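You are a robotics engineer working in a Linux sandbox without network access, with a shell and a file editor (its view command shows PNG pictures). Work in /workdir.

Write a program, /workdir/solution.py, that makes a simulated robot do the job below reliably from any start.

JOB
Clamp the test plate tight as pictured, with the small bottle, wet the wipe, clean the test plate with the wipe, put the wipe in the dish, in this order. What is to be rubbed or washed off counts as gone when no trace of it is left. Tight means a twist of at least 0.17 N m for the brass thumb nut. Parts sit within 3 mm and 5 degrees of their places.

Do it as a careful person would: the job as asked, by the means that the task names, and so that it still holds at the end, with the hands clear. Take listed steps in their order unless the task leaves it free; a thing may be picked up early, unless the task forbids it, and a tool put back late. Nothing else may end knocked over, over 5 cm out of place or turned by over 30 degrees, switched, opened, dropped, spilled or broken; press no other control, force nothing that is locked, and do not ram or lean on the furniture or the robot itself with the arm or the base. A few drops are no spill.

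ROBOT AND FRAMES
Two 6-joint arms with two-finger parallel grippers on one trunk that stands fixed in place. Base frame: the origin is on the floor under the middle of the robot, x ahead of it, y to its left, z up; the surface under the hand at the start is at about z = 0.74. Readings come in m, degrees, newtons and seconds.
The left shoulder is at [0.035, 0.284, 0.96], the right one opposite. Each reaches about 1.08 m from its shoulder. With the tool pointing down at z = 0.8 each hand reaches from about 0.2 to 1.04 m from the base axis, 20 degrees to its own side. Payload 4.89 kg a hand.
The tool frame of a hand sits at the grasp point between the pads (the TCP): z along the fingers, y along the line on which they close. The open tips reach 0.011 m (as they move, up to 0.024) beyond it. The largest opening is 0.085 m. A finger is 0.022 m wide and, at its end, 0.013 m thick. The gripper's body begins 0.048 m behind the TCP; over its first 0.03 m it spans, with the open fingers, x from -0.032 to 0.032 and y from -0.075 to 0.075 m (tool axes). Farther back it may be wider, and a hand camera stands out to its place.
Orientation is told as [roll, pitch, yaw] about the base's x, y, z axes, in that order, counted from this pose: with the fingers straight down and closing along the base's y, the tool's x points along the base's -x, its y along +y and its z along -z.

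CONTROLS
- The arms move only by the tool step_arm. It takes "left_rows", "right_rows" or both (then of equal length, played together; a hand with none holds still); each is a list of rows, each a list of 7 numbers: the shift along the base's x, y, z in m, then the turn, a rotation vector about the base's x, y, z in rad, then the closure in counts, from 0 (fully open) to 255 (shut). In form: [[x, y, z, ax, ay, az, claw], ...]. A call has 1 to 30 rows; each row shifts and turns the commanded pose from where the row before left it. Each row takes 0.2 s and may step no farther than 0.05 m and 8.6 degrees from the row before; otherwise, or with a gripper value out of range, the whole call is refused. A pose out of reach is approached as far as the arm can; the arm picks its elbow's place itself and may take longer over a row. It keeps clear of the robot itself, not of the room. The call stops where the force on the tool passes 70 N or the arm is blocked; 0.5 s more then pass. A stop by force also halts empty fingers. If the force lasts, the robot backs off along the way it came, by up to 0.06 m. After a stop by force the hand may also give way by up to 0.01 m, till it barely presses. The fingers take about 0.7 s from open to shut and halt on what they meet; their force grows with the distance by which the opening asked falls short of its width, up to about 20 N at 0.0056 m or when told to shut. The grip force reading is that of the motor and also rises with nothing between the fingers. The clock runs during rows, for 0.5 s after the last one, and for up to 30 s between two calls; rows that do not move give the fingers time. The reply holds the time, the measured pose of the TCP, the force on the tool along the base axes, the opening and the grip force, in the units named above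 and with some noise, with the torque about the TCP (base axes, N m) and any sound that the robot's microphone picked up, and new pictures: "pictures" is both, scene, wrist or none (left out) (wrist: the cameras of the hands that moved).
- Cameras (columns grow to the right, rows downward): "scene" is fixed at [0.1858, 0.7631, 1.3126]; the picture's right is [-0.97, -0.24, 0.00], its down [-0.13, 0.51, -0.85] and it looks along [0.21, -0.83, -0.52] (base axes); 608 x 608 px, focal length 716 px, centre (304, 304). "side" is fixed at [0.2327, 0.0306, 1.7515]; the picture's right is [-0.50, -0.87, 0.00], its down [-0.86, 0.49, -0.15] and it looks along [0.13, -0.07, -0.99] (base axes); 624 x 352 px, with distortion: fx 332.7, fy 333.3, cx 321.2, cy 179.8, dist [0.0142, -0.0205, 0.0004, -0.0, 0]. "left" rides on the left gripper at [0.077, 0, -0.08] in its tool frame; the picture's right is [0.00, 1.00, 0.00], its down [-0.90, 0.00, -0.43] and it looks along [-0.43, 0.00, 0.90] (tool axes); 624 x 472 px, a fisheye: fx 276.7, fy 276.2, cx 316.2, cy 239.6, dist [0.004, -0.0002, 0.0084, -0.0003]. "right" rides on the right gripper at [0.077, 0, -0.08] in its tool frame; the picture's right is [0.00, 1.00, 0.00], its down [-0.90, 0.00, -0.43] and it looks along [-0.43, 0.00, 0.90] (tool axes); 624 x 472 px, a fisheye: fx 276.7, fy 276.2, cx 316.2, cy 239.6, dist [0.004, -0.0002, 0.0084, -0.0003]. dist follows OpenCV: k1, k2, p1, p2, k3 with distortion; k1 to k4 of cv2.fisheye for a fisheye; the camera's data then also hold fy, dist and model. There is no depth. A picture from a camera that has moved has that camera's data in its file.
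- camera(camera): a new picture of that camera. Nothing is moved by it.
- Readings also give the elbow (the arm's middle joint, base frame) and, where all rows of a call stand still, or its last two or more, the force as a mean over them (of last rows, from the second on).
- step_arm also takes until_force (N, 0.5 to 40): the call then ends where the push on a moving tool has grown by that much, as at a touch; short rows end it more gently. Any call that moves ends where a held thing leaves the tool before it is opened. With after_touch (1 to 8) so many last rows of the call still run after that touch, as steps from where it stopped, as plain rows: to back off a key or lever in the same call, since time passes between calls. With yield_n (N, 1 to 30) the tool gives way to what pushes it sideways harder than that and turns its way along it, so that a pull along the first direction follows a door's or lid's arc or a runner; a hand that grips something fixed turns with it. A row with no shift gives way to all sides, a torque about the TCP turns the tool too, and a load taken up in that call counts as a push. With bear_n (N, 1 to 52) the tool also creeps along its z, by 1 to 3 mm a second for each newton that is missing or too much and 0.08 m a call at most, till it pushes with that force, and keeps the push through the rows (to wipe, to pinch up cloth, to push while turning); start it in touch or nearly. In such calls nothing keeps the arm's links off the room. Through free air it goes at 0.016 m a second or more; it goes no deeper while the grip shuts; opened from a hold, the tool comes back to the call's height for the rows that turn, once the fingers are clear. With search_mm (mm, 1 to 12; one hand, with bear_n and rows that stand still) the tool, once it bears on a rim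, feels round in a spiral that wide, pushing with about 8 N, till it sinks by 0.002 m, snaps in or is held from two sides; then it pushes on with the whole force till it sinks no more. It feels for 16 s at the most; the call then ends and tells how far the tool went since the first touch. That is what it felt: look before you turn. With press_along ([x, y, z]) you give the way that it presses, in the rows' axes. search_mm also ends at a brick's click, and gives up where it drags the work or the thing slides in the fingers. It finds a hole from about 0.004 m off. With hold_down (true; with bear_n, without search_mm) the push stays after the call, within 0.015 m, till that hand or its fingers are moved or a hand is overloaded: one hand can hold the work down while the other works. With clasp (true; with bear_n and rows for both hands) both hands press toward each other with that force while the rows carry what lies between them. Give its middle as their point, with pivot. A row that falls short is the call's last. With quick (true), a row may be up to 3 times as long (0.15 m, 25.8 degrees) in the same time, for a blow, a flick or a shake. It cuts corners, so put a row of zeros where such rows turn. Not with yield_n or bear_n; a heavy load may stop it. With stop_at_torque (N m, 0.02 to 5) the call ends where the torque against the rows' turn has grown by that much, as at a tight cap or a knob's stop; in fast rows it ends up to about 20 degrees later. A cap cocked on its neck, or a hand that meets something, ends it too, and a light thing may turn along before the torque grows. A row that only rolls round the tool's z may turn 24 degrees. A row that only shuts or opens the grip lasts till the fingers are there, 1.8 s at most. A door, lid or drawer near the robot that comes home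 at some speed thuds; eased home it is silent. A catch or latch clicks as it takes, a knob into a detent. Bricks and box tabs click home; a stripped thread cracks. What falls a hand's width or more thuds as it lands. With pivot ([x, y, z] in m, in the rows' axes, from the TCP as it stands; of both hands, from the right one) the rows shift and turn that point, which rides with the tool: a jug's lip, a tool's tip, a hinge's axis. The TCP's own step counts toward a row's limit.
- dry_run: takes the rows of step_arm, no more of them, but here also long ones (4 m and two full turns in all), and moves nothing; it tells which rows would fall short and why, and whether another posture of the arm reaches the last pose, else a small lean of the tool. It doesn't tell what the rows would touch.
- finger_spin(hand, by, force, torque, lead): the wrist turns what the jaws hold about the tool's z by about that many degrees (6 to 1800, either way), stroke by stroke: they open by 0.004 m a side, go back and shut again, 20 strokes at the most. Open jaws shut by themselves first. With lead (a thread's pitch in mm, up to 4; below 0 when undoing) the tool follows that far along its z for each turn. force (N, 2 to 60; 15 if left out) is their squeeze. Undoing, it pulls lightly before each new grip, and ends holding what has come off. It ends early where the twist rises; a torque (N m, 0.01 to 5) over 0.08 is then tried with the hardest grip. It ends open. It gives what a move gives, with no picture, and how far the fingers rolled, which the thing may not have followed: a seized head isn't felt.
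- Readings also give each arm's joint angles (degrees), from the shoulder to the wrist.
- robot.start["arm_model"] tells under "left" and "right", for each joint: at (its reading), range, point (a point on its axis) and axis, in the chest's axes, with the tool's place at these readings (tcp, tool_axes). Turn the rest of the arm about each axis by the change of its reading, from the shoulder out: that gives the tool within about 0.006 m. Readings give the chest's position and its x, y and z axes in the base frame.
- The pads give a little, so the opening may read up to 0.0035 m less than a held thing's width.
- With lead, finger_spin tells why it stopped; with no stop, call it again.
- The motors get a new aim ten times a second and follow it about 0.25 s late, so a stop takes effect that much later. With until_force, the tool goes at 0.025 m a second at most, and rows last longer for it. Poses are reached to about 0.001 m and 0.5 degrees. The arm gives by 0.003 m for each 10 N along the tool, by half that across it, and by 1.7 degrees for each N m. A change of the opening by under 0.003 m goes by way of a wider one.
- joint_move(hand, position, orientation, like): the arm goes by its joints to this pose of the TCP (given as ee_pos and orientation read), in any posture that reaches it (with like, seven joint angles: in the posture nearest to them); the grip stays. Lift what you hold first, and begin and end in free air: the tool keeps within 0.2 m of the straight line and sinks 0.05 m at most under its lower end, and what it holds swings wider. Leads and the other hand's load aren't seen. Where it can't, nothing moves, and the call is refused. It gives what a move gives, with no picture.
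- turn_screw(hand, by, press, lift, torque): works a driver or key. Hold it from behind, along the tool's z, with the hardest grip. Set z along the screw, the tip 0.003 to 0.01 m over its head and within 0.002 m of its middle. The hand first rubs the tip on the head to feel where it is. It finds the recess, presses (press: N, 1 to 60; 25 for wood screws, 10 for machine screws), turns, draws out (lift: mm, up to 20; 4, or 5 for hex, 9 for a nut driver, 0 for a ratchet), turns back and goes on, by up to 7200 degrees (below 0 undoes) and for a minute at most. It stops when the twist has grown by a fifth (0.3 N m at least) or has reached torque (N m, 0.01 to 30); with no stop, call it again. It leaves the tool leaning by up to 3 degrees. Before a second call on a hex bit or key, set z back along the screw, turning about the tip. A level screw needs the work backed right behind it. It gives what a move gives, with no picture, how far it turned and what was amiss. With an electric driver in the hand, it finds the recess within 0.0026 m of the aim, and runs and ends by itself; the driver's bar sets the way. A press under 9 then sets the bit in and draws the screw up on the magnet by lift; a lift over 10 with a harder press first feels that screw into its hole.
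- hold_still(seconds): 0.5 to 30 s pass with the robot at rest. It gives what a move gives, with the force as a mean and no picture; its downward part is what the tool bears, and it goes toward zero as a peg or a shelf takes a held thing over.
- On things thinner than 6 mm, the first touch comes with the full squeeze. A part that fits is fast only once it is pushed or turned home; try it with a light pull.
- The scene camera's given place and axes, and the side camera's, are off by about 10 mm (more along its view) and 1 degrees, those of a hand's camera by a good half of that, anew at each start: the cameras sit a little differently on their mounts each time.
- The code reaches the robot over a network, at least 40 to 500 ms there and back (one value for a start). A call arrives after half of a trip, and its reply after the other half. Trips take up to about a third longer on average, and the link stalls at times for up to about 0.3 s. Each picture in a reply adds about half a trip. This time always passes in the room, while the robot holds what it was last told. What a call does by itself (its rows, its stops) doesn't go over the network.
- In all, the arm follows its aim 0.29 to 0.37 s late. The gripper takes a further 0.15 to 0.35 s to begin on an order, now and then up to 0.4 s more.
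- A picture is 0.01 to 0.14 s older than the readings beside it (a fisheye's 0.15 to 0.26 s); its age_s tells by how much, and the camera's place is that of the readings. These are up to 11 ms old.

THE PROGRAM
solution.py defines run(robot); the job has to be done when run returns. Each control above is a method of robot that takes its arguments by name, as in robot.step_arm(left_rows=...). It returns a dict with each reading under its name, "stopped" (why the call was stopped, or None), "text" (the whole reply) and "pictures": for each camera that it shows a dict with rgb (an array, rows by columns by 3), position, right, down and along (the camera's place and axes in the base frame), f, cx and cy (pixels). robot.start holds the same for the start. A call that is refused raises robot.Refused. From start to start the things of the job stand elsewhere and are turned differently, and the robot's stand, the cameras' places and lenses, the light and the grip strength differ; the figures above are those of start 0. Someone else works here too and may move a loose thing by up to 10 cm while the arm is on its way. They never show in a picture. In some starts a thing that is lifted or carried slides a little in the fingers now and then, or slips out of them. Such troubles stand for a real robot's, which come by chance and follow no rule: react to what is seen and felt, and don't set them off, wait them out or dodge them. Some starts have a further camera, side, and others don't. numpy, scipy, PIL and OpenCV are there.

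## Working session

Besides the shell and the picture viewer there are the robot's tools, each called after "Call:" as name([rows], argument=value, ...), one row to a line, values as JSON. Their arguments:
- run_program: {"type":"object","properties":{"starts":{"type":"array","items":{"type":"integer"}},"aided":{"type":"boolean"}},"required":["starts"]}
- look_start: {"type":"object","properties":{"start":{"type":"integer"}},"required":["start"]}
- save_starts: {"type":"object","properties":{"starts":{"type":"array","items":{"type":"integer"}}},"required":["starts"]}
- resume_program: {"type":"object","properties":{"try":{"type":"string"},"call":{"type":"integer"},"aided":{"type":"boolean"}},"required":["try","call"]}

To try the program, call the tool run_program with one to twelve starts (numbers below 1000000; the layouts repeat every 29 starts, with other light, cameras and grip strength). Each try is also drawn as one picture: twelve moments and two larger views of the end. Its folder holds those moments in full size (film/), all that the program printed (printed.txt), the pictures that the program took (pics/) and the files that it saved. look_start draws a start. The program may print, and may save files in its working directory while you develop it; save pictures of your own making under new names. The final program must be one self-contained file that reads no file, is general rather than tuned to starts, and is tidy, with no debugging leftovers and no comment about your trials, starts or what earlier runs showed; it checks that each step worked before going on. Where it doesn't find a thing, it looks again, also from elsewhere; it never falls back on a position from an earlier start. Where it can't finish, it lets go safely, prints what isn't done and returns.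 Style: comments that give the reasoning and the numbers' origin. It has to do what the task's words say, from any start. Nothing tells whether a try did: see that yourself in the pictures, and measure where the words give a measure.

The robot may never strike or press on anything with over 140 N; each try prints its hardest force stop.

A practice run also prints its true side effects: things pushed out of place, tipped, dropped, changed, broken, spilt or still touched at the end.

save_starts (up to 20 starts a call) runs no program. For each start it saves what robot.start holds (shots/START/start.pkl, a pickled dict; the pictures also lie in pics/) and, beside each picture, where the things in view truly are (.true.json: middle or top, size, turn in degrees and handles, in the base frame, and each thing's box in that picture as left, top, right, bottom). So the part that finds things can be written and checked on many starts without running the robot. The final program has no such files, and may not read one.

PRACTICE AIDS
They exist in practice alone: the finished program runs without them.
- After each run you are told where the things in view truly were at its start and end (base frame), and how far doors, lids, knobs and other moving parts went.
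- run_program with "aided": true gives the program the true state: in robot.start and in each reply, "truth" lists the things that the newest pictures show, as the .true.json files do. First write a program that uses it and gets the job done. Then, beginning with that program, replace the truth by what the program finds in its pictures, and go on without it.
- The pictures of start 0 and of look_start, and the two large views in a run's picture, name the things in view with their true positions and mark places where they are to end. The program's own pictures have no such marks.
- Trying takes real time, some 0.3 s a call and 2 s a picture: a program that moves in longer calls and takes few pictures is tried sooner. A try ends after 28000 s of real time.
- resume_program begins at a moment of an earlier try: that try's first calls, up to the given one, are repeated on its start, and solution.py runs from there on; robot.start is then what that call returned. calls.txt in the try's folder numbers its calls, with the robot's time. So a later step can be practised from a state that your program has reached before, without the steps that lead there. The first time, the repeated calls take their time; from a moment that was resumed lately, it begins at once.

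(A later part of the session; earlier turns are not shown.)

View /workdir/pics/m_scene_0.png

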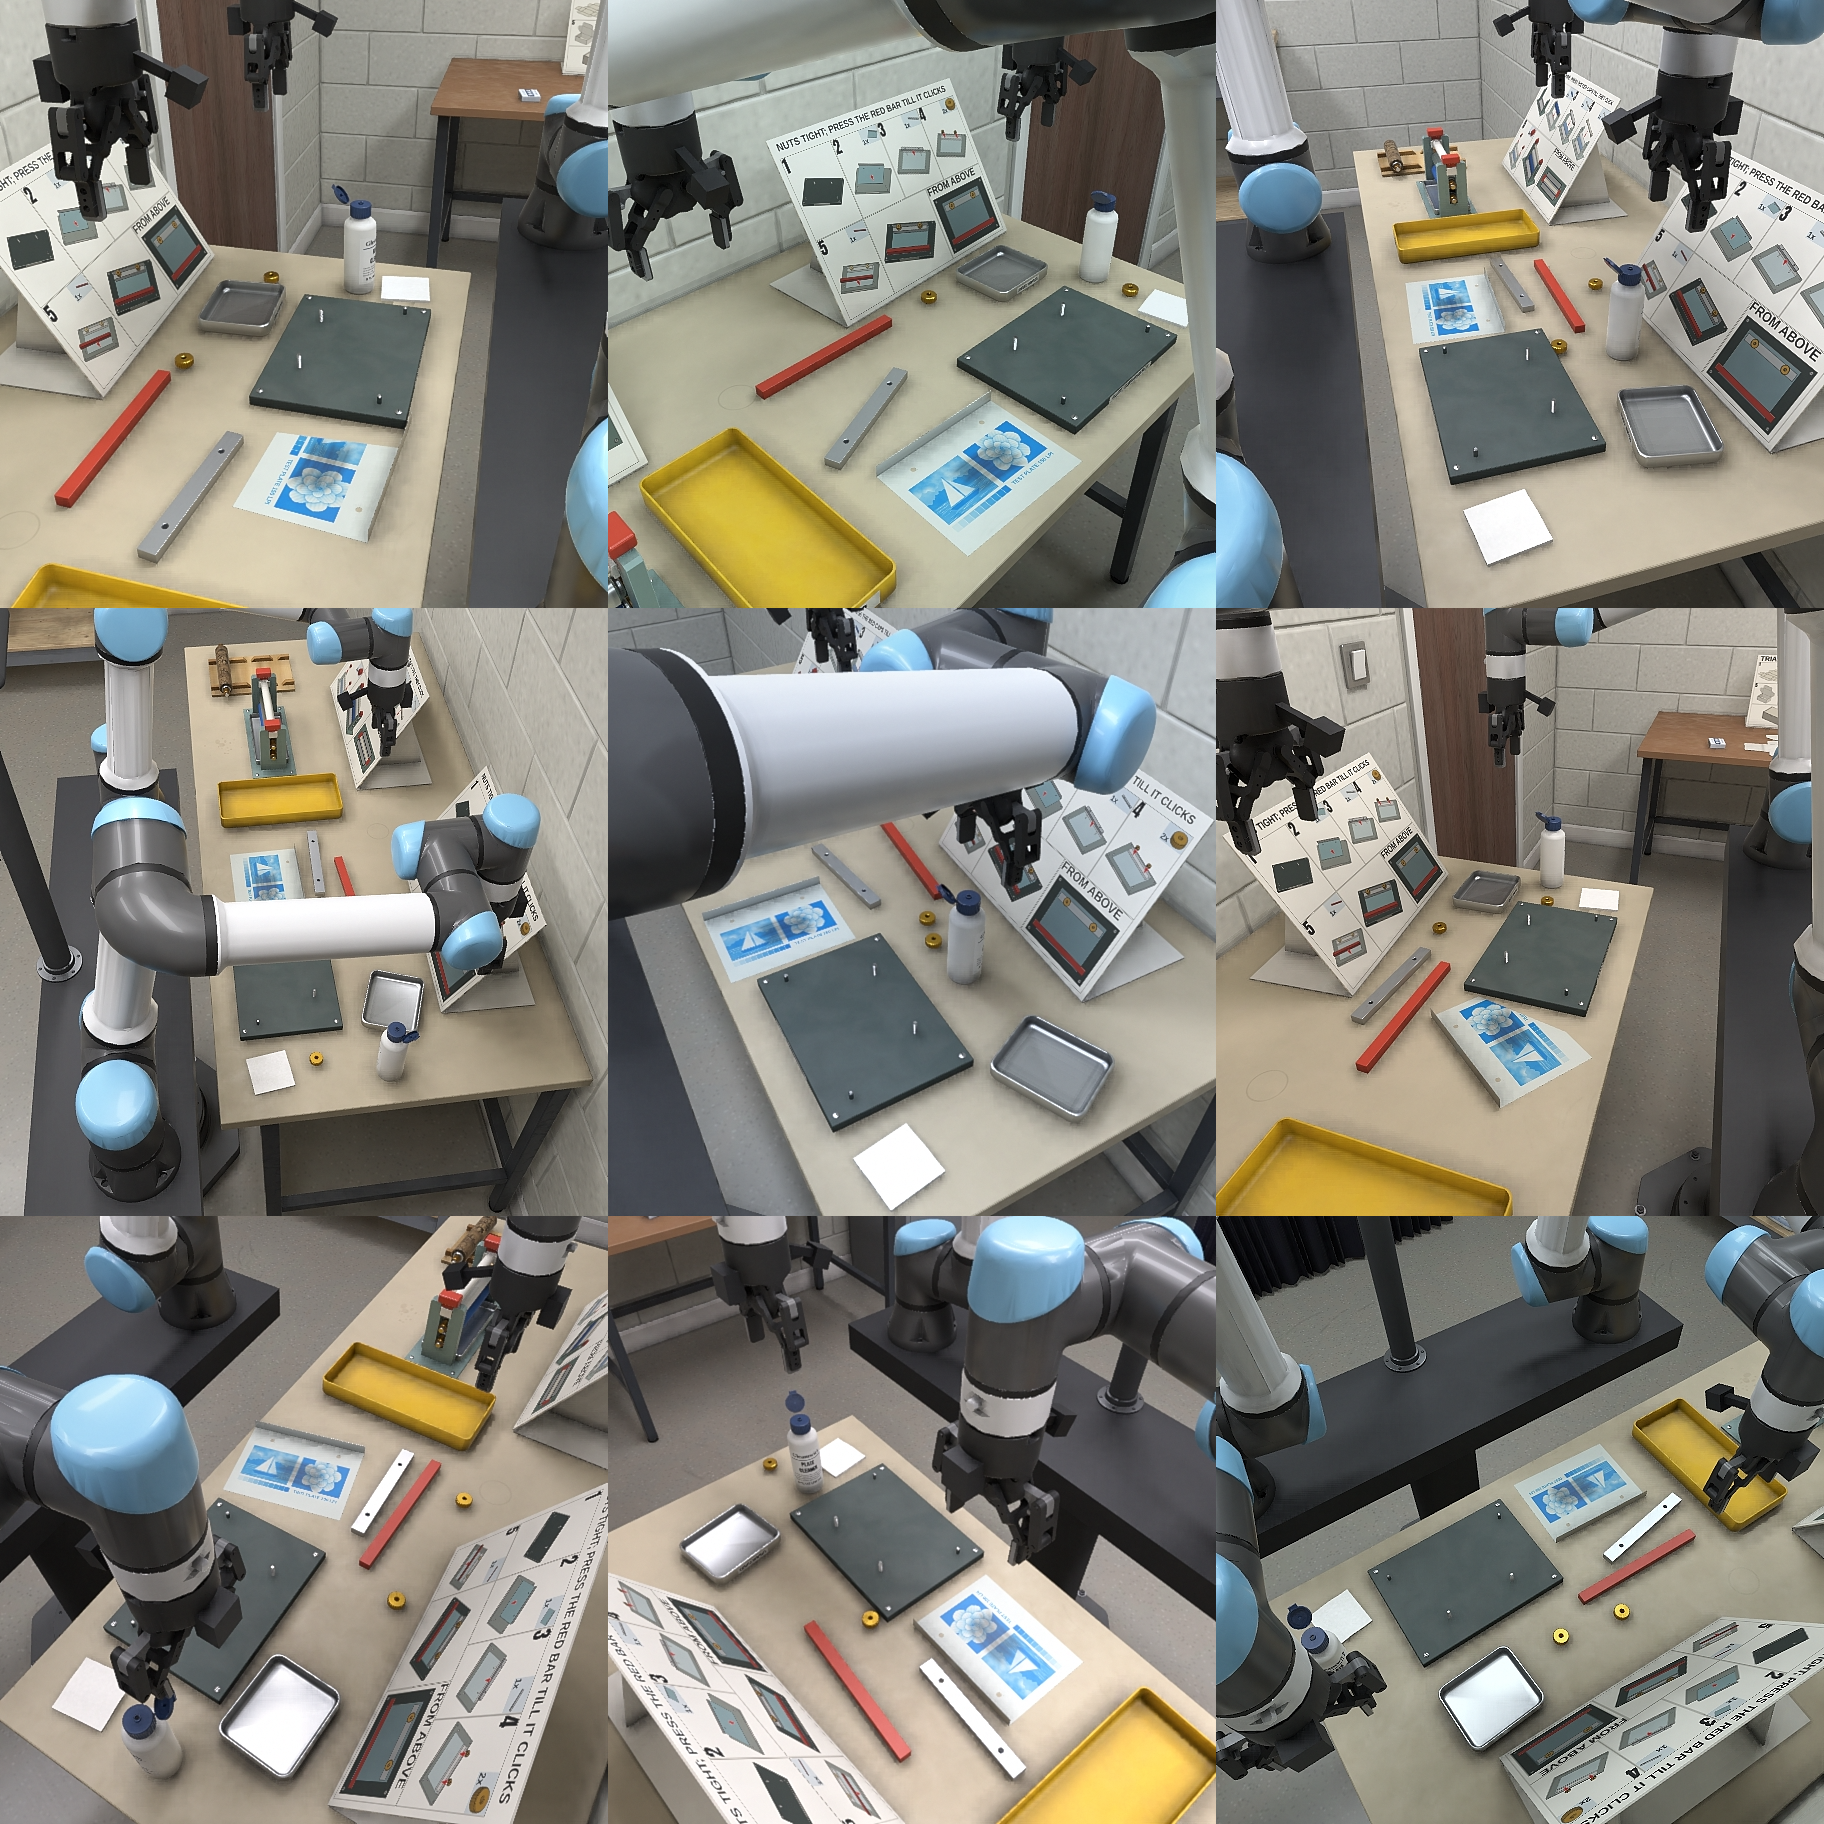

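View /workdir/pics/leaf.png

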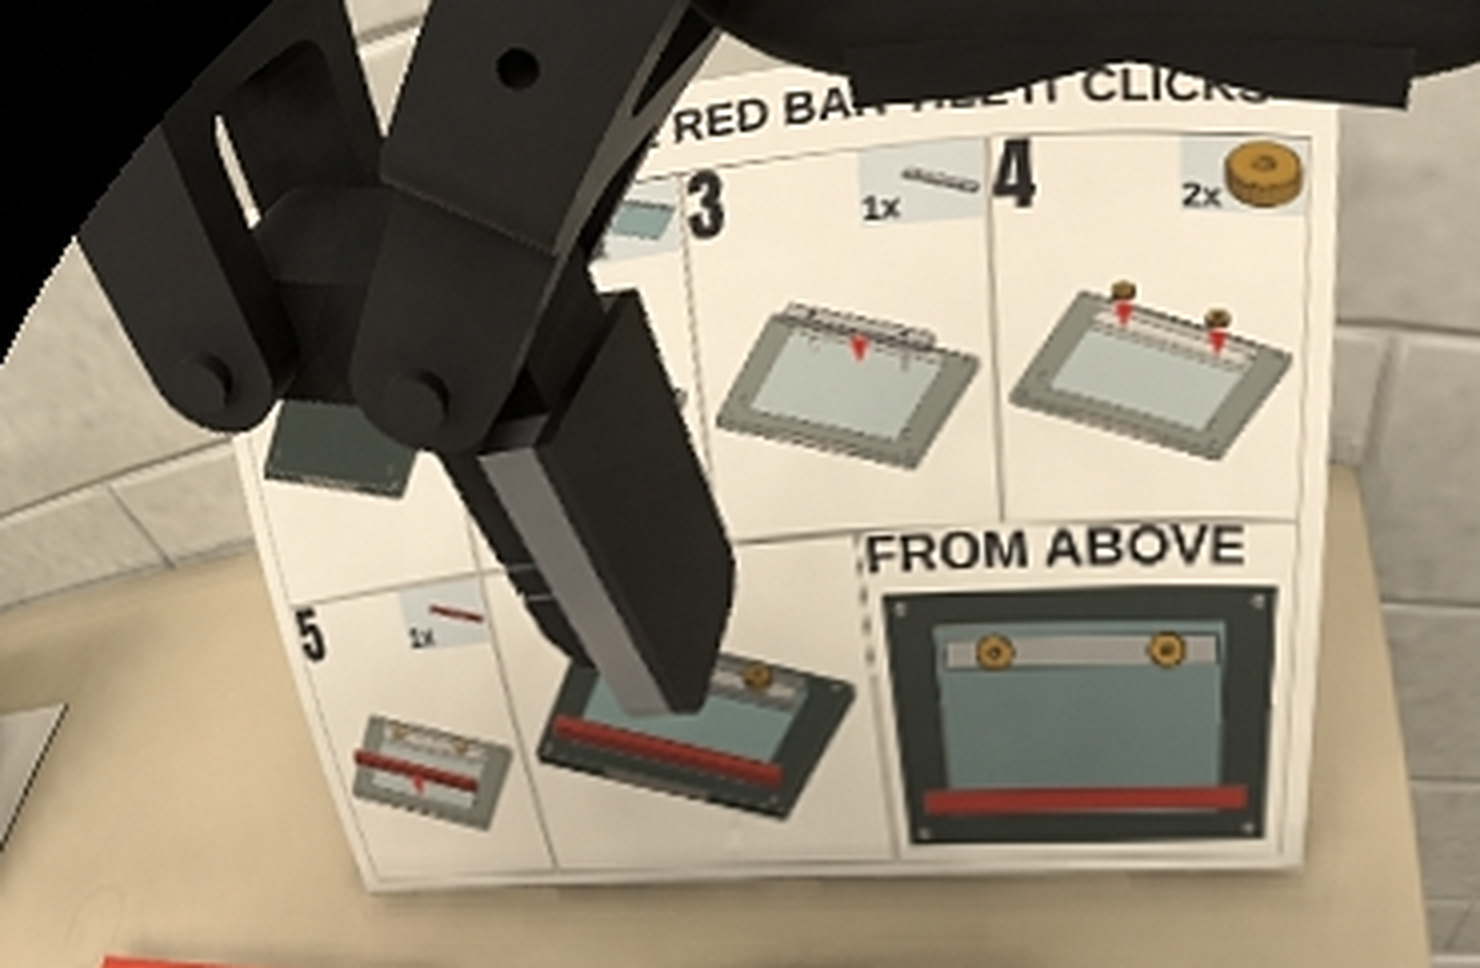

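```bash
cd /workdir; mkdir -p dev; cat > dev/tr.py <<'E'
import json,glob,pickle
def truth(s):
    th={}
    for f in glob.glob(f'/workdir/shots/{s}/pics/*.true.json'):
        for t in json.load(open(f))['things']:
            c=t.get('centre',t.get('top'))
            th[(t['name'],tuple(c))]=t
    out={}
    for (n,c),t in sorted(th.items()): out.setdefault(n,[]).append(t)
    return out
def start(s): return pickle.load(open(f'/workdir/shots/{s}/start.pkl','rb'))
E
cd dev; python3 -c "
from tr import *
for s in range(29):
    T=truth(s); st=start(s)
    f=lambda t:'(%.2f,%.2f,%d)'%(t['centre'][0],t['centre'][1],t.get('yaw',0))
    lf=min(T['leaflet'],key=lambda t:abs(t['centre'][1]))
    print(s,'P',f(T['test plate'][0]),'H',f(T['head clamp bar'][0]),'R',f(T['tail clamp bar'][0]),'N',*[f(t)[:-1].rsplit(',',1)[0]+')' for t in T['brass thumb nut']],'B',f(T['small bottle'][0]),'W',f(T['wipe'][0]),'D',f(T['dish'][0]),'L',f(lf),'z',T['dish'][0]['foot_top_z'][0],len(st['pictures']))
for s in range(0,29,3):
    st=start(s); print(st['left_ee_pos'],st['right_ee_pos'],st['left_orientation'],st['chest position'],st['pictures']['left']['rgb'].shape,st['pictures']['left']['f'],st['pictures']['right']['f'])
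"
cd ..; python3 -c "
from PIL import Image
W=Image.new('RGB',(624*2,472*3))
for i,s in enumerate((1,5,7)):
    for j,c in enumerate(('right','left')):
        W.paste(Image.open(f'shots/{s}/pics/000_{c}.png'),(j*624,i*472))
W.save(f'pics/m.png')"
```

```text
0 P (0.33,0.16,85) H (0.46,0.25,83) R (0.58,0.18,88) N (0.52,-0.23) (0.57,0.03) B (0.38,-0.25,-88) W (0.30,-0.26,0) D (0.53,-0.13,-86) L (0.74,-0.09,-89) z 0.74 4
1 P (0.40,0.21,-93) H (0.56,0.24,109) R (0.70,0.20,-91) N (0.47,-0.26) (0.69,-0.01) B (0.55,-0.26,15) W (0.40,-0.26,0) D (0.66,-0.15,-90) L (0.84,-0.07,-88) z 0.74 4
2 P (0.33,0.21,-93) H (0.45,0.25,-86) R (0.52,0.19,-91) N (0.47,0.04) (0.59,0.20) B (0.56,0.01,102) W (0.30,-0.26,0) D (0.54,-0.17,-100) L (0.73,-0.03,-87) z 0.74 4
3 P (0.35,0.21,-89) H (0.46,0.26,-92) R (0.52,0.14,-85) N (0.39,-0.25) (0.58,0.12) B (0.52,-0.28,-145) W (0.30,-0.26,0) D (0.56,-0.14,-110) L (0.75,0.04,-91) z 0.74 4
4 P (0.37,0.18,-1) H (0.52,0.25,-82) R (0.64,0.24,-94) N (0.57,0.03) (0.58,0.08) B (0.58,-0.04,75) W (0.35,-0.26,0) D (0.58,-0.24,116) L (0.79,0.04,-91) z 0.74 4
5 P (0.45,0.21,-38) H (0.67,0.16,85) R (0.61,0.21,-93) N (0.50,-0.16) (0.66,-0.01) B (0.51,-0.25,-29) W (0.40,-0.21,0) D (0.63,-0.16,-89) L (0.82,0.00,-86) z 0.74 4
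6 P (0.42,0.21,14) H (0.57,0.24,-88) R (0.61,0.22,-92) N (0.68,0.07) (0.69,0.29) B (0.53,-0.28,-37) W (0.40,-0.26,0) D (0.63,-0.16,-93) L (0.82,-0.00,-87) z 0.74 4
7 P (0.45,0.21,-90) H (0.56,0.27,-92) R (0.65,0.14,-93) N (0.51,-0.32) (0.57,0.07) B (0.48,-0.23,159) W (0.40,-0.26,0) D (0.66,-0.19,-171) L (0.82,0.12,-86) z 0.74 4
8 P (0.36,0.12,-93) H (0.50,0.17,-81) R (0.55,0.11,-92) N (0.58,-0.08) (0.60,0.03) B (0.44,-0.40,94) W (0.35,-0.36,0) D (0.60,-0.22,-88) L (0.79,-0.05,-93) z 0.74 4
9 P (0.37,0.22,-95) H (0.49,0.26,91) R (0.54,0.19,-95) N (0.59,0.03) (0.61,0.09) B (0.47,-0.29,72) W (0.35,-0.26,0) D (0.57,-0.12,-87) L (0.77,0.05,-96) z 0.74 4
10 P (0.42,0.11,-84) H (0.55,0.16,-95) R (0.69,0.07,-91) N (0.51,-0.34) (0.62,-0.04) B (0.57,-0.40,132) W (0.40,-0.36,0) D (0.64,-0.24,-96) L (0.84,-0.19,-94) z 0.74 4
11 P (0.32,0.09,70) H (0.46,0.22,-86) R (0.51,0.20,-90) N (0.49,-0.00) (0.59,0.12) B (0.43,-0.26,55) W (0.30,-0.26,0) D (0.55,-0.16,-91) L (0.75,-0.03,-84) z 0.74 4
12 P (0.35,0.26,-87) H (0.66,0.16,-91) R (0.56,0.23,-99) N (0.48,-0.16) (0.50,0.18) B (0.48,-0.24,87) W (0.35,-0.21,0) D (0.59,-0.13,-87) L (0.80,0.06,-87) z 0.74 4
13 P (0.44,0.22,-91) H (0.56,0.26,-97) R (0.64,0.18,-72) N (0.58,-0.05) (0.64,0.04) B (0.59,-0.29,-124) W (0.40,-0.26,0) D (0.63,-0.16,-96) L (0.84,0.09,-87) z 0.74 4
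14 P (0.74,0.24,-138) H (0.86,0.16,-128) R (0.83,0.05,-134) N (0.70,-0.09) (0.79,-0.10) B (0.59,-0.32,123) W (0.38,-0.12,0) D (0.65,-0.20,-126) L (0.93,-0.20,-130) z 0.74 4
15 P (0.38,0.11,-65) H (0.60,0.03,95) R (0.54,0.18,-100) N (0.54,-0.04) (0.55,-0.11) B (0.47,-0.30,-136) W (0.35,-0.31,0) D (0.59,-0.21,-90) L (0.79,-0.03,-82) z 0.74 4
16 P (0.73,0.21,138) H (0.83,0.12,-133) R (0.87,0.09,-129) N (0.49,-0.17) (0.74,-0.05) B (0.45,-0.22,163) W (0.38,-0.12,0) D (0.63,-0.21,-148) L (0.84,-0.30,-129) z 0.74 4
17 P (0.31,0.20,4) H (0.47,0.26,-81) R (0.53,0.31,-90) N (0.39,-0.16) (0.57,0.19) B (0.53,-0.22,52) W (0.30,-0.21,0) D (0.53,-0.08,-88) L (0.73,0.06,-94) z 0.74 4
18 P (0.44,0.20,-90) H (0.56,0.23,97) R (0.61,0.22,-90) N (0.60,0.07) (0.67,0.13) B (0.61,-0.23,-122) W (0.40,-0.26,0) D (0.64,-0.11,-85) L (0.84,0.05,-97) z 0.74 4
19 P (0.40,0.24,-94) H (0.55,0.22,-95) R (0.68,0.12,-100) N (0.60,0.06) (0.64,0.33) B (0.49,-0.29,-50) W (0.40,-0.26,0) D (0.63,-0.21,67) L (0.84,0.01,-85) z 0.74 4Traceback (most recent call last):
  File "<string>", line 6, in <module>
    lf=min(T['leaflet'],key=lambda t:abs(t['centre'][1]))
           ~^^^^^^^^^^^
KeyError: 'leaflet'
```

View /workdir/pics/m.png

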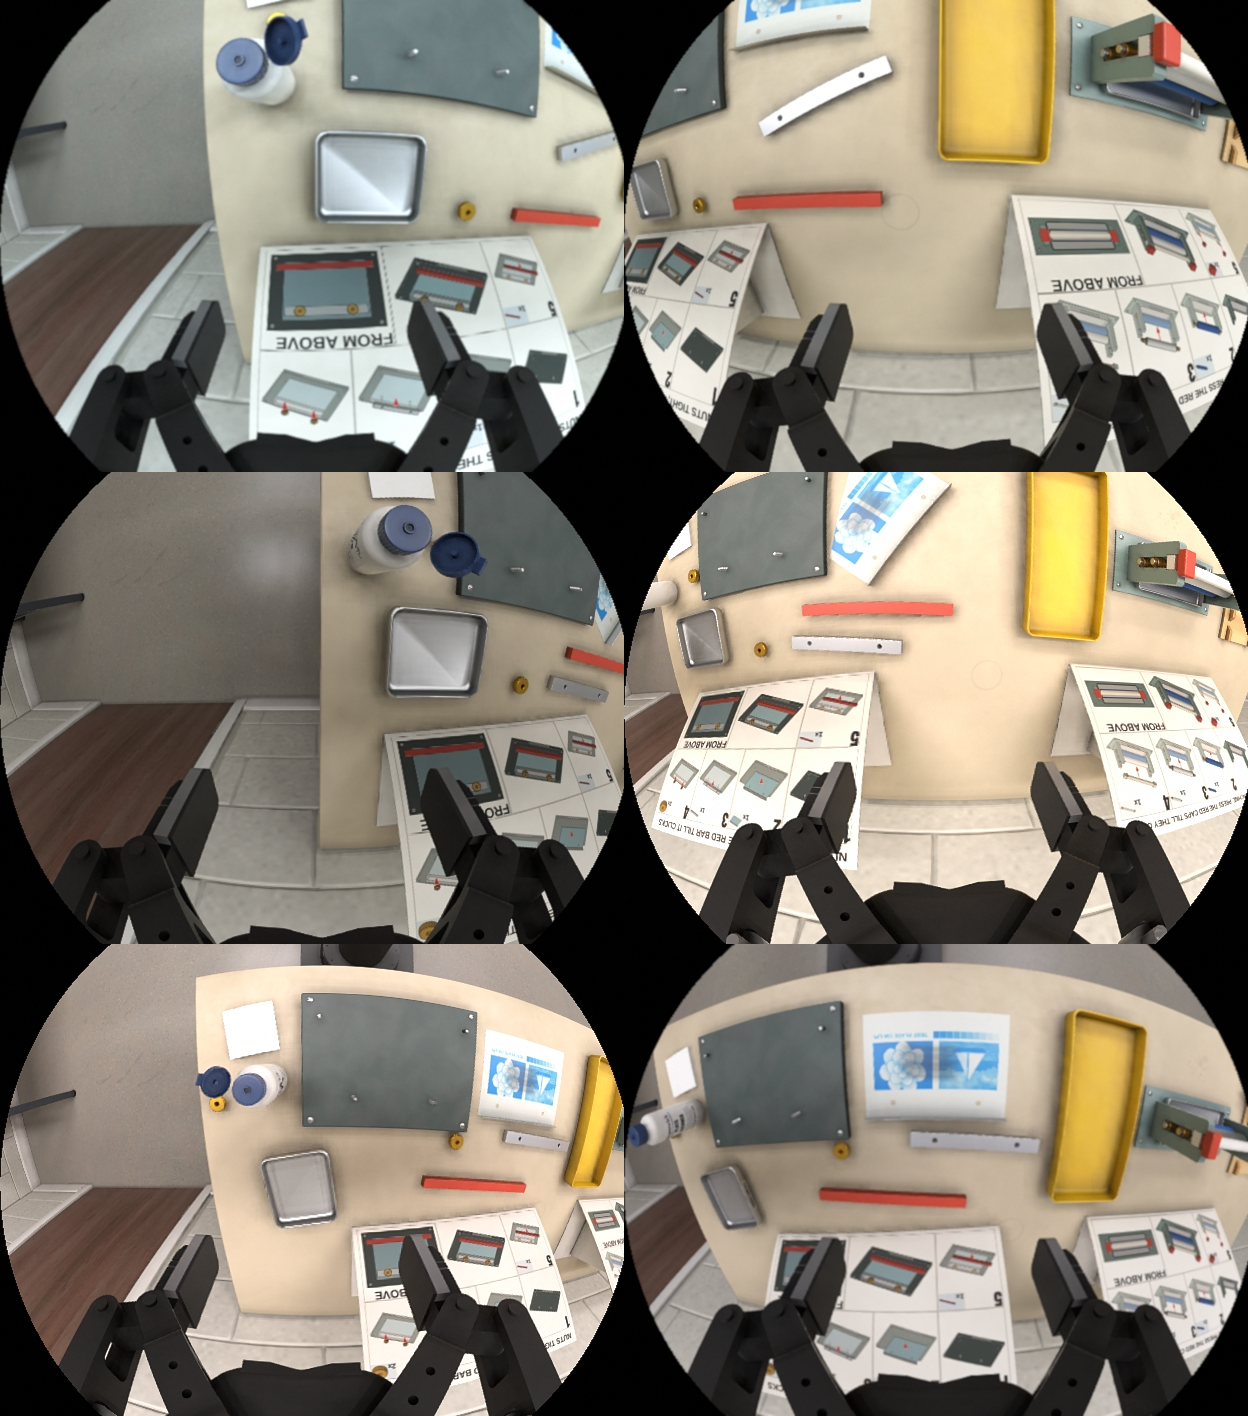

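```bash
cd /workdir/dev; python3 -c "
from tr import *
for s in range(20,29):
    T=truth(s); st=start(s)
    f=lambda t:'(%.2f,%.2f,%d)'%(t['centre'][0],t['centre'][1],t.get('yaw',0))
    lf=min(T.get('leaflet',T['dish']),key=lambda t:abs(t['centre'][1]))
    print(s,'P',f(T['test plate'][0]),'H',f(T['head clamp bar'][0]),'R',f(T['tail clamp bar'][0]),'N',*[f(t)[:-1].rsplit(',',1)[0]+')' for t in T['brass thumb nut']],'B',f(T['small bottle'][0]),'W',f(T['wipe'][0]),'D',f(T['dish'][0]),'L',f(lf),'z',T['dish'][0]['foot_top_z'][0],len(st['pictures']))
for s in range(0,29):
    st=start(s); print(s,st['left_ee_pos'],st['right_ee_pos'],st['left_orientation'],st['right_orientation'],st['chest position'],st['pictures']['left']['rgb'].shape,st['pictures']['left']['f'],st['pictures']['right']['f'], truth(s)['scrap tray'][0]['centre'][:2],truth(s)['scrap tray'][0]['yaw'])
"
cd ..; python3 -c "
from PIL import Image
W=Image.new('RGB',(624*3,472*3))
for i,s in enumerate((14,16,20)):
    for j,c in enumerate(('right','left','scene')):
        im=Image.open(f'shots/{s}/pics/000_{c}.png'); im.thumbnail((624,472))
        W.paste(im,(j*624,i*472))
W.save(f'pics/m.png')"
```

```text
20 P (0.56,0.24,176) H (0.77,0.27,-78) R (0.70,0.21,-91) N (0.62,-0.26) (0.79,0.03) B (0.76,-0.30,-121) W (0.50,-0.26,0) D (0.73,-0.14,6) L (0.73,-0.14,6) z 0.74 4
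21 P (0.76,0.24,-130) H (0.83,0.13,50) R (0.80,0.03,-136) N (0.49,-0.14) (0.78,-0.08) B (0.49,-0.26,-113) W (0.38,-0.12,0) D (0.64,-0.21,-131) L (0.86,-0.24,-137) z 0.74 4
22 P (0.44,0.28,-94) H (0.55,0.32,-86) R (0.60,0.16,-92) N (0.65,0.23) (0.67,0.04) B (0.48,-0.21,20) W (0.40,-0.21,0) D (0.64,-0.12,-91) L (0.83,0.11,-94) z 0.74 4
23 P (0.33,0.30,-94) H (0.46,0.30,-83) R (0.56,0.10,85) N (0.49,0.08) (0.54,0.26) B (0.40,-0.24,6) W (0.30,-0.21,0) D (0.54,-0.11,-90) L (0.74,0.00,-90) z 0.74 4
24 P (0.38,0.17,-99) H (0.51,0.20,-87) R (0.55,0.17,-89) N (0.54,-0.12) (0.61,0.10) B (0.61,-0.15,-149) W (0.35,-0.31,0) D (0.57,-0.29,-90) L (0.79,-0.13,-85) z 0.74 4
25 P (0.36,0.34,95) H (0.48,0.34,-93) R (0.54,0.35,92) N (0.60,-0.01) (0.64,0.22) B (0.53,0.00,113) W (0.35,-0.16,0) D (0.57,-0.15,-3) L (0.79,0.04,-89) z 0.74 4
26 P (0.41,0.23,-84) H (0.55,0.26,-85) R (0.60,0.20,-86) N (0.67,0.07) (0.70,0.18) B (0.49,-0.24,-164) W (0.40,-0.26,0) D (0.62,-0.19,-113) L (0.85,-0.09,-82) z 0.74 4
27 P (0.62,0.22,98) H (0.76,0.27,-93) R (0.83,0.19,-101) N (0.65,-0.32) (0.80,0.01) B (0.77,-0.32,76) W (0.60,-0.26,0) D (0.81,-0.20,-100) L (0.81,-0.20,-100) z 0.74 4
28 P (0.74,0.24,-133) H (0.85,0.17,-134) R (0.78,0.01,-142) N (0.72,-0.15) (0.86,-0.02) B (0.47,-0.19,-81) W (0.38,-0.12,0) D (0.57,-0.25,-138) L (0.90,-0.20,-130) z 0.74 4
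0 [0.525, 0.1964, 1.0685] [0.5099, -0.2329, 1.0521] [0.0, 0.0, 0.0] [0.0, 0.0, 0.0] [0.0, 0.0001, 0.9602] (472, 624, 3) 276.7 276.7 [0.402, 0.455] -90.0
1 [0.6761, 0.3938, 1.0058] [0.6665, -0.2136, 0.9895] [0.0, 0.0, 0.0] [0.0, 0.0, 0.0] [-0.0, -0.0, 0.96] (472, 624, 3) 276.7 276.7 [0.502, 0.455] -90.0
2 [0.5463, 0.3548, 1.0721] [0.5506, -0.1064, 1.0324] [0.0, 0.0, 0.0] [0.0, 0.0, 0.0] [-0.0, -0.0001, 0.9601] (472, 624, 3) 276.7 276.7 [0.402, 0.455] -90.0
3 [0.6069, 0.3447, 1.0179] [0.6387, -0.2614, 1.0854] [0.0, 0.0, 0.0] [0.0, 0.0, 0.0] [-0.0001, 0.0, 0.9599] (472, 624, 3) 276.7 276.7 [0.402, 0.455] -90.0
4 [0.5974, 0.4222, 1.0323] [0.5494, -0.1113, 1.0206] [0.0, 0.0, 0.0] [0.0, 0.0, 0.0] [-0.0, 0.0001, 0.9599] (472, 624, 3) 276.7 276.7 [0.452, 0.455] -90.0
5 [0.6632, 0.3113, 1.0837] [0.6289, -0.3023, 0.9936] [0.0, 0.0, 0.0] [0.0, 0.0, 0.0] [-0.0001, -0.0, 0.96] (472, 624, 3) 276.7 276.7 [0.502, 0.505] -90.0
6 [0.6664, 0.3231, 0.9962] [0.5769, -0.2145, 1.0044] [0.0, 0.0, 0.0] [0.0, 0.0, 0.0] [0.0001, 0.0001, 0.96] (472, 624, 3) 276.7 276.7 [0.502, 0.455] -90.0
7 [0.5176, 0.2155, 1.0482] [0.5347, -0.1679, 1.0753] [0.0, 0.0, 0.0] [0.0, 0.0, 0.0] [0.0, 0.0001, 0.9599] (472, 624, 3) 276.7 276.7 [0.502, 0.455] -90.0
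8 [0.6241, 0.1729, 1.0031] [0.6163, -0.4099, 1.0402] [0.0, 0.0, 0.0] [0.0, 0.0, 0.0] [0.0, 0.0001, 0.9602] (472, 624, 3) 276.7 276.7 [0.452, 0.355] -90.0
9 [0.6805, 0.2909, 1.0584] [0.5446, -0.1337, 1.0692] [0.0, 0.0, 0.0] [0.0, 0.0, 0.0] [-0.0, 0.0001, 0.9599] (472, 624, 3) 276.7 276.7 [0.452, 0.455] -90.0
10 [0.551, 0.1022, 1.0348] [0.7034, -0.3716, 1.0253] [0.0, 0.0, 0.1] [-0.1, 0.0, 0.1] [-0.0001, 0.0, 0.9599] (472, 624, 3) 276.7 276.7 [0.502, 0.355] -90.0
11 [0.5631, 0.2658, 1.0321] [0.5895, -0.312, 1.0918] [0.0, 0.0, 0.1] [0.0, 0.0, 0.0] [-0.0001, -0.0001, 0.9601] (472, 624, 3) 276.7 276.7 [0.402, 0.455] -90.0
12 [0.5539, 0.291, 1.0411] [0.6289, -0.143, 0.9972] [0.0, 0.0, 0.0] [0.0, 0.0, 0.0] [-0.0001, 0.0, 0.9601] (472, 624, 3) 276.7 276.7 [0.452, 0.505] -90.0
13 [0.5742, 0.3231, 1.0944] [0.6662, -0.2089, 0.9955] [0.0, 0.0, 0.0] [0.0, 0.0, 0.0] [-0.0002, 0.0001, 0.9599] (472, 624, 3) 276.7 276.7 [0.502, 0.455] -90.0
14 [0.6582, 0.3832, 1.0625] [0.5864, -0.2614, 1.0951] [0.0, 0.0, 0.0] [0.0, 0.0, 0.0] [-0.0, 0.0001, 0.9599] (472, 624, 3) 276.7 276.7 [0.96, 0.32] -135.0
15 [0.7048, 0.2928, 1.0341] [0.6811, -0.366, 1.0539] [0.0, 0.0, 0.0] [-0.1, 0.0, 0.1] [-0.0002, -0.0001, 0.96] (472, 624, 3) 276.7 276.7 [0.452, 0.405] -90.0
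16 [0.6104, 0.2285, 1.0156] [0.6204, -0.2032, 1.0859] [0.0, 0.0, 0.0] [0.0, 0.0, 0.0] [0.0, -0.0, 0.9602] (472, 624, 3) 276.7 276.7 [0.96, 0.32] -135.0
17 [0.5293, 0.2991, 1.0612] [0.5444, -0.1344, 1.0257] [0.0, 0.0, 0.0] [0.0, 0.0, 0.0] [0.0002, 0.0002, 0.96] (472, 624, 3) 276.7 276.7 [0.402, 0.505] -90.0
18 [0.651, 0.4264, 1.0608] [0.5479, -0.1188, 1.0031] [0.0, 0.0, 0.0] [0.0, 0.0, 0.0] [-0.0001, -0.0001, 0.96] (472, 624, 3) 276.7 276.7 [0.502, 0.455] -90.0
19 [0.5302, 0.3008, 0.9986] [0.5407, -0.1483, 1.0939] [0.0, 0.0, 0.0] [0.0, 0.0, 0.0] [0.0001, -0.0001, 0.9601] (472, 624, 3) 276.7 276.7 [0.502, 0.455] -90.0
20 [0.5263, 0.1926, 0.9922] [0.5323, -0.175, 1.0178] [0.0, 0.0, 0.0] [0.0, 0.0, 0.0] [-0.0, -0.0001, 0.9601] (472, 624, 3) 276.7 276.7 [0.602, 0.455] -90.0
21 [0.6334, 0.3168, 1.0151] [0.532, -0.1765, 1.0519] [0.0, 0.0, 0.0] [0.0, 0.0, 0.0] [0.0, -0.0, 0.9599] (472, 624, 3) 276.7 276.7 [0.96, 0.32] -135.0
22 [0.5027, 0.3439, 1.0212] [0.5471, -0.1216, 1.0973] [0.0, 0.0, 0.0] [0.1, -0.1, 0.0] [0.0001, -0.0, 0.9599] (472, 624, 3) 276.7 276.7 [0.502, 0.505] -90.0
23 [0.5112, 0.345, 1.0226] [0.5811, -0.1377, 1.0307] [0.0, 0.0, 0.0] [0.0, 0.0, 0.0] [0.0, 0.0, 0.96] (472, 624, 3) 276.7 276.7 [0.402, 0.505] -90.0
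24 [0.6029, 0.269, 1.0718] [0.6285, -0.3109, 1.0388] [0.0, 0.0, 0.1] [0.0, 0.0, 0.0] [-0.0001, -0.0001, 0.96] (472, 624, 3) 276.7 276.7 [0.452, 0.405] -90.0
25 [0.5313, 0.5065, 1.0272] [0.5609, -0.0029, 1.0216] [0.0, 0.0, 0.0] [0.0, -0.1, 0.0] [-0.0001, -0.0001, 0.9602] (472, 624, 3) 276.7 276.7 [0.452, 0.555] -90.0
26 [0.6149, 0.3126, 1.013] [0.543, -0.139, 1.082] [0.0, 0.0, 0.0] [0.0, 0.0, 0.0] [-0.0001, -0.0001, 0.9598] (472, 624, 3) 276.7 276.7 [0.502, 0.455] -90.0
27 [0.6052, 0.2466, 1.0955] [0.5834, -0.2326, 1.0777] [0.0, 0.0, 0.0] [0.0, 0.0, 0.0] [-0.0, 0.0001, 0.9602] (472, 624, 3) 276.7 276.7 [0.702, 0.455] -90.0
28 [0.6983, 0.2901, 1.0213] [0.5407, -0.1479, 1.0548] [0.0, 0.0, 0.0] [0.0, 0.0, 0.0] [-0.0, 0.0001, 0.9601] (472, 624, 3) 276.7 276.7 [0.96, 0.32] -135.0
```

View /workdir/pics/m.png

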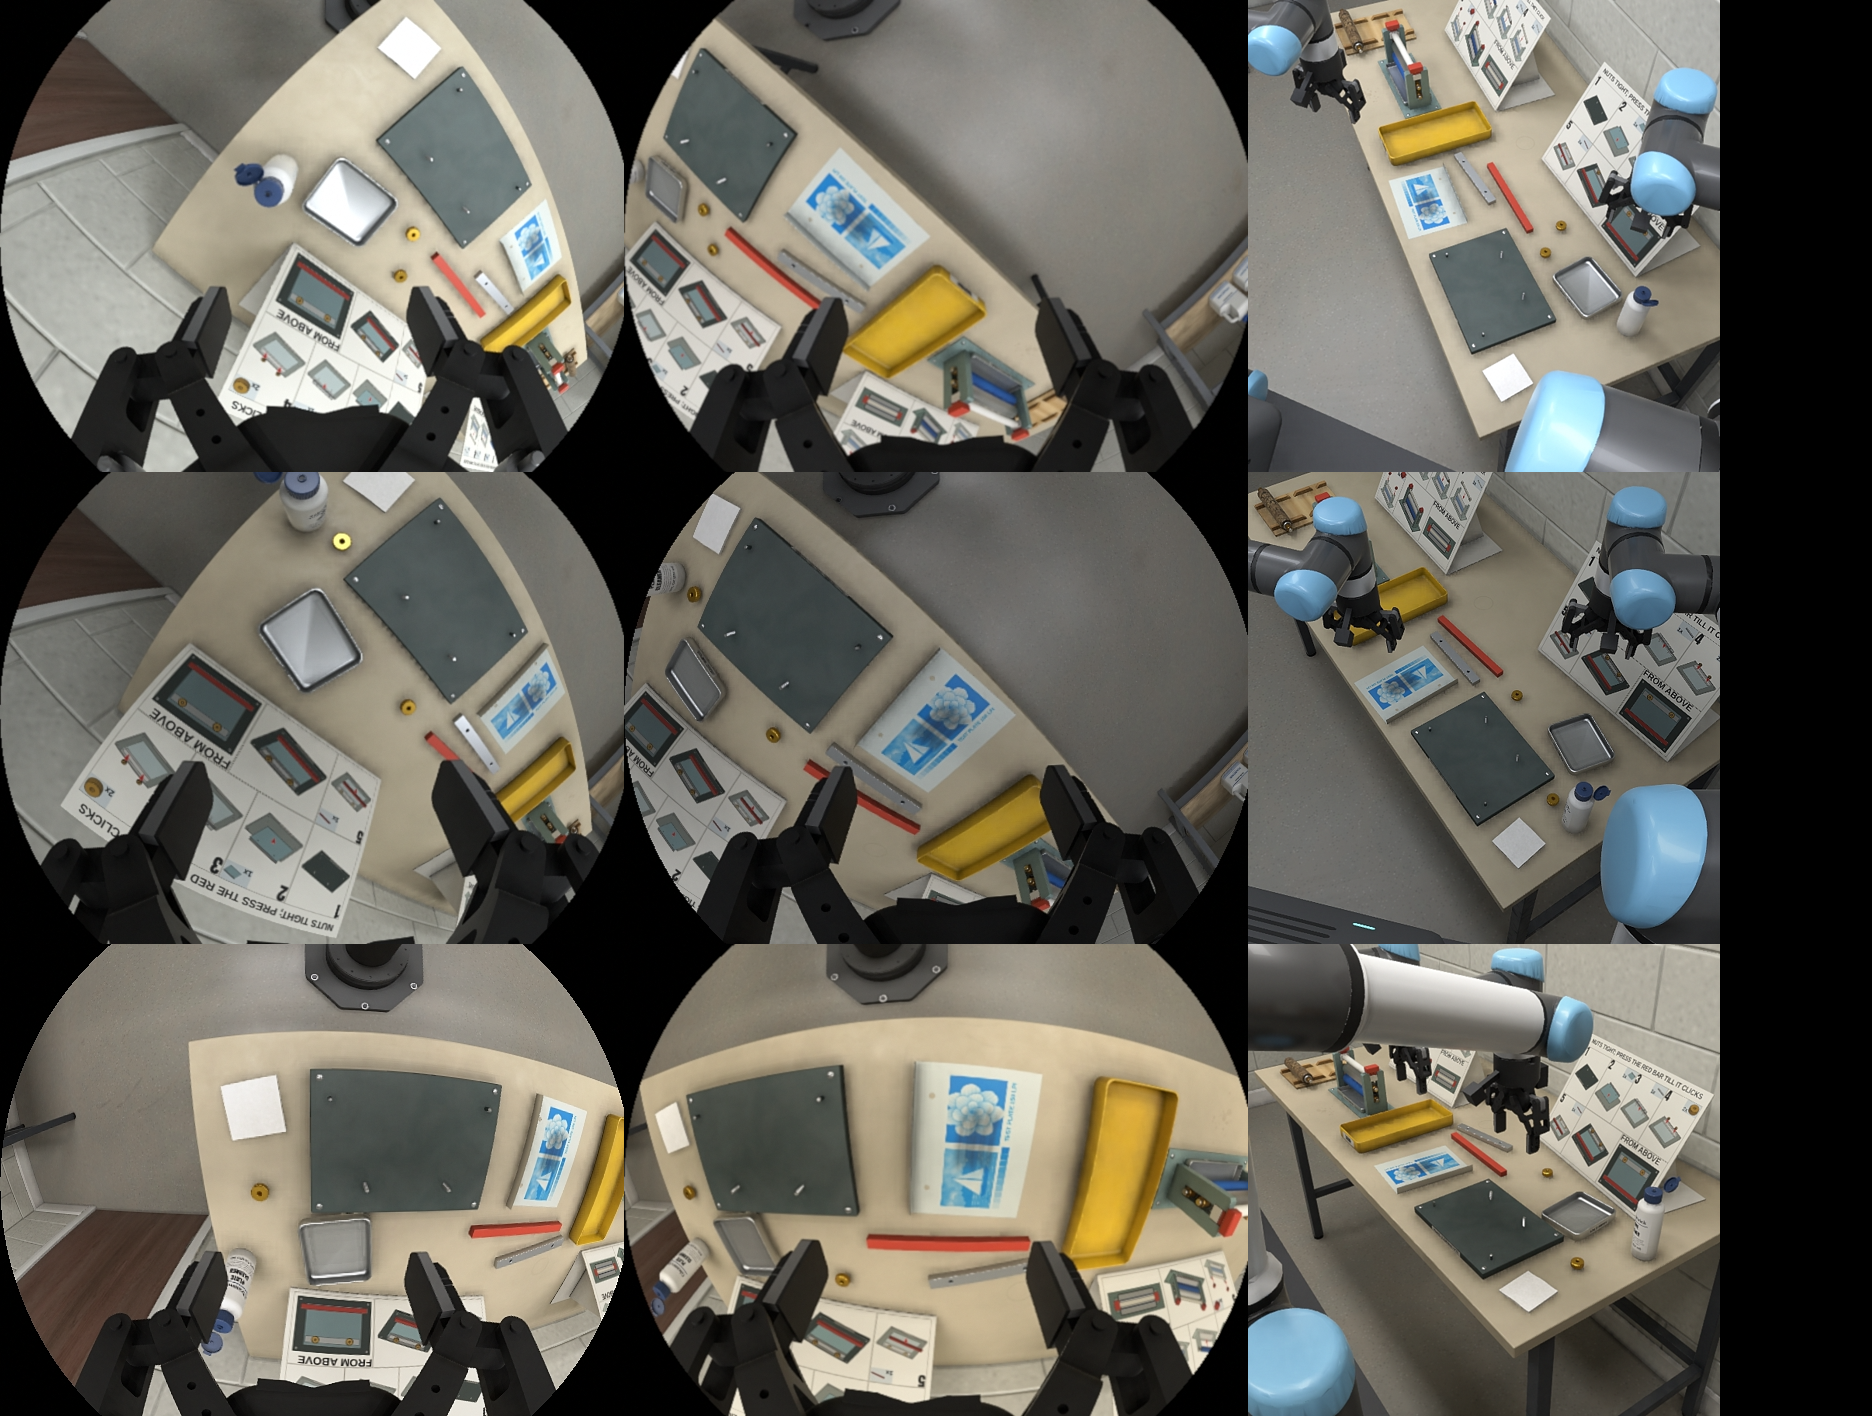

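```bash
cd /workdir; cat > dev/lib0.py <<'E'
import numpy as np, cv2, pickle, time
from scipy.spatial.transform import Rotation as Rot
R0=np.diag([-1.,1.,-1.])
def ori(r,p,y): return Rot.from_euler('xyz',[r,p,y],degrees=True).as_matrix()@R0
def rpy(R): return Rot.from_matrix(R@R0).as_euler('xyz',degrees=True)
class X:
    def __init__(s,robot):
        s.r=robot; s.last=robot.start; s.claw={'left':0,'right':0}; s.log=[]
    def pose(s,h): return np.array(s.last[h+'_ee_pos']),ori(*s.last[h+'_orientation'])
    def keep(s,o,tag='',h=None):
        if 'left_ee_pos' in o or 'right_ee_pos' in o: s.last={**s.last,**o}
        if h: print(tag,'t',o.get('time'),o.get(h+'_ee_pos'),o.get(h+'_orientation'),'F',o.get(h+'_ft_force'),'T',o.get(h+'_wrist_torque'),'op',o.get(h+'_opening'),o.get(h+'_finger_force'),'stop',o.get('stopped'),[l for l in o['text'].split('\n') if not l.startswith(('left_','right_','time','chest','truth'))])
        return o
    def rows(s,h,rows,tag='',**k):
        return s.keep(s.r.step_arm(**{h+'_rows':[list(map(float,r)) for r in rows]},**k),tag,h)
    def go(s,h,p=None,R=None,claw=None,step=0.04,tag='go',**k):
        p0,Rc=s.pose(h)
        if claw is not None: s.claw[h]=claw
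        d=np.zeros(3) if p is None else np.array(p)-p0
        w=np.zeros(3) if R is None else Rot.from_matrix(R@Rc.T).as_rotvec()
        n=int(max(1,np.ceil(np.linalg.norm(d)/step),np.ceil(np.linalg.norm(w)/0.14)))
        rows=[[*(d/n),*(w/n),s.claw[h]]]*n
        while rows:
            o=s.rows(h,rows[:30],tag,**k); rows=rows[30:]
            if o['stopped']: break
        return o
    def by(s,h,d,**k): return s.go(h,s.pose(h)[0]+np.array(d),**k)
    def grip(s,h,c):
        s.claw[h]=c; return s.rows(h,[[0]*6+[c]],'grip')
    def pic(s,h,name=None):
        o=s.r.camera(camera=h); p=o['pictures'][h]
        s.log.append(dict(name=name,cam=h,pic=p,pose=s.pose(h) if h in s.claw else None,truth=o.get('truth')))
        pickle.dump(s.log,open('log.pkl','wb'))
        return p
E
cat > dev/e1.py <<'E'
def run(robot):
    x=X(robot)
    h='right'
    x.go('left',[0.45,0.40,1.05])
    x.go(h,[0.60,-0.10,1.02],ori(0,-20,0)); x.pic(h,'leaflet')
    x.go(h,[0.56,-0.02,0.98],ori(0,-20,0)); x.pic(h,'leaflet')
    x.go(h,[0.42,-0.07,0.95],ori(0,0,0)); o=robot.camera(camera=h); print(o['text'],list(o))
    x.pic(h,'base')
    x.go(h,[0.42,-0.07,0.85],ori(0,0,0)); x.pic(h,'base')
    x.go(h,[0.42,0.0,0.80],ori(0,0,0)); x.pic(h,'stud')
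    x.go(h,[0.31,0.02,0.80],ori(0,0,0)); x.pic(h,'pin')
    x.go(h,[0.33,0.0,0.80],ori(0,-25,0)); x.pic(h,'stud side')
    x.go(h,[0.33,0.0,0.85],ori(0,0,0))
    x.go(h,[0.35,-0.06,0.85],ori(0,0,-90));x.pic(h,'bottle')
    x.go(h,[0.35,-0.06,1.0],ori(0,0,-90))
    x.go(h,[0.35,-0.25,0.97],ori(0,0,-90));x.pic(h,'bottle')
    x.go(h,[0.45,-0.35,1.05],ori(0,0,0))
    h='left'
    x.go(h,[0.37,0.16,0.90]); x.pic(h,'plate')
    x.go(h,[0.37,0.16,0.82]); x.pic(h,'plate')
    x.go(h,[0.31,0.16,0.80],ori(0,0,150)); x.pic(h,'plate')
    x.go(h,[0.46,0.247,0.82],ori(0,0,0)); x.pic(h,'bar')
    x.go(h,[0.567,0.025,0.79]); x.pic(h,'nut')
    x.go(h,[0.58,0.179,0.82]); x.pic(h,'red')
E
cat dev/lib0.py dev/e1.py > solution.py
```

```text
(no output)
```

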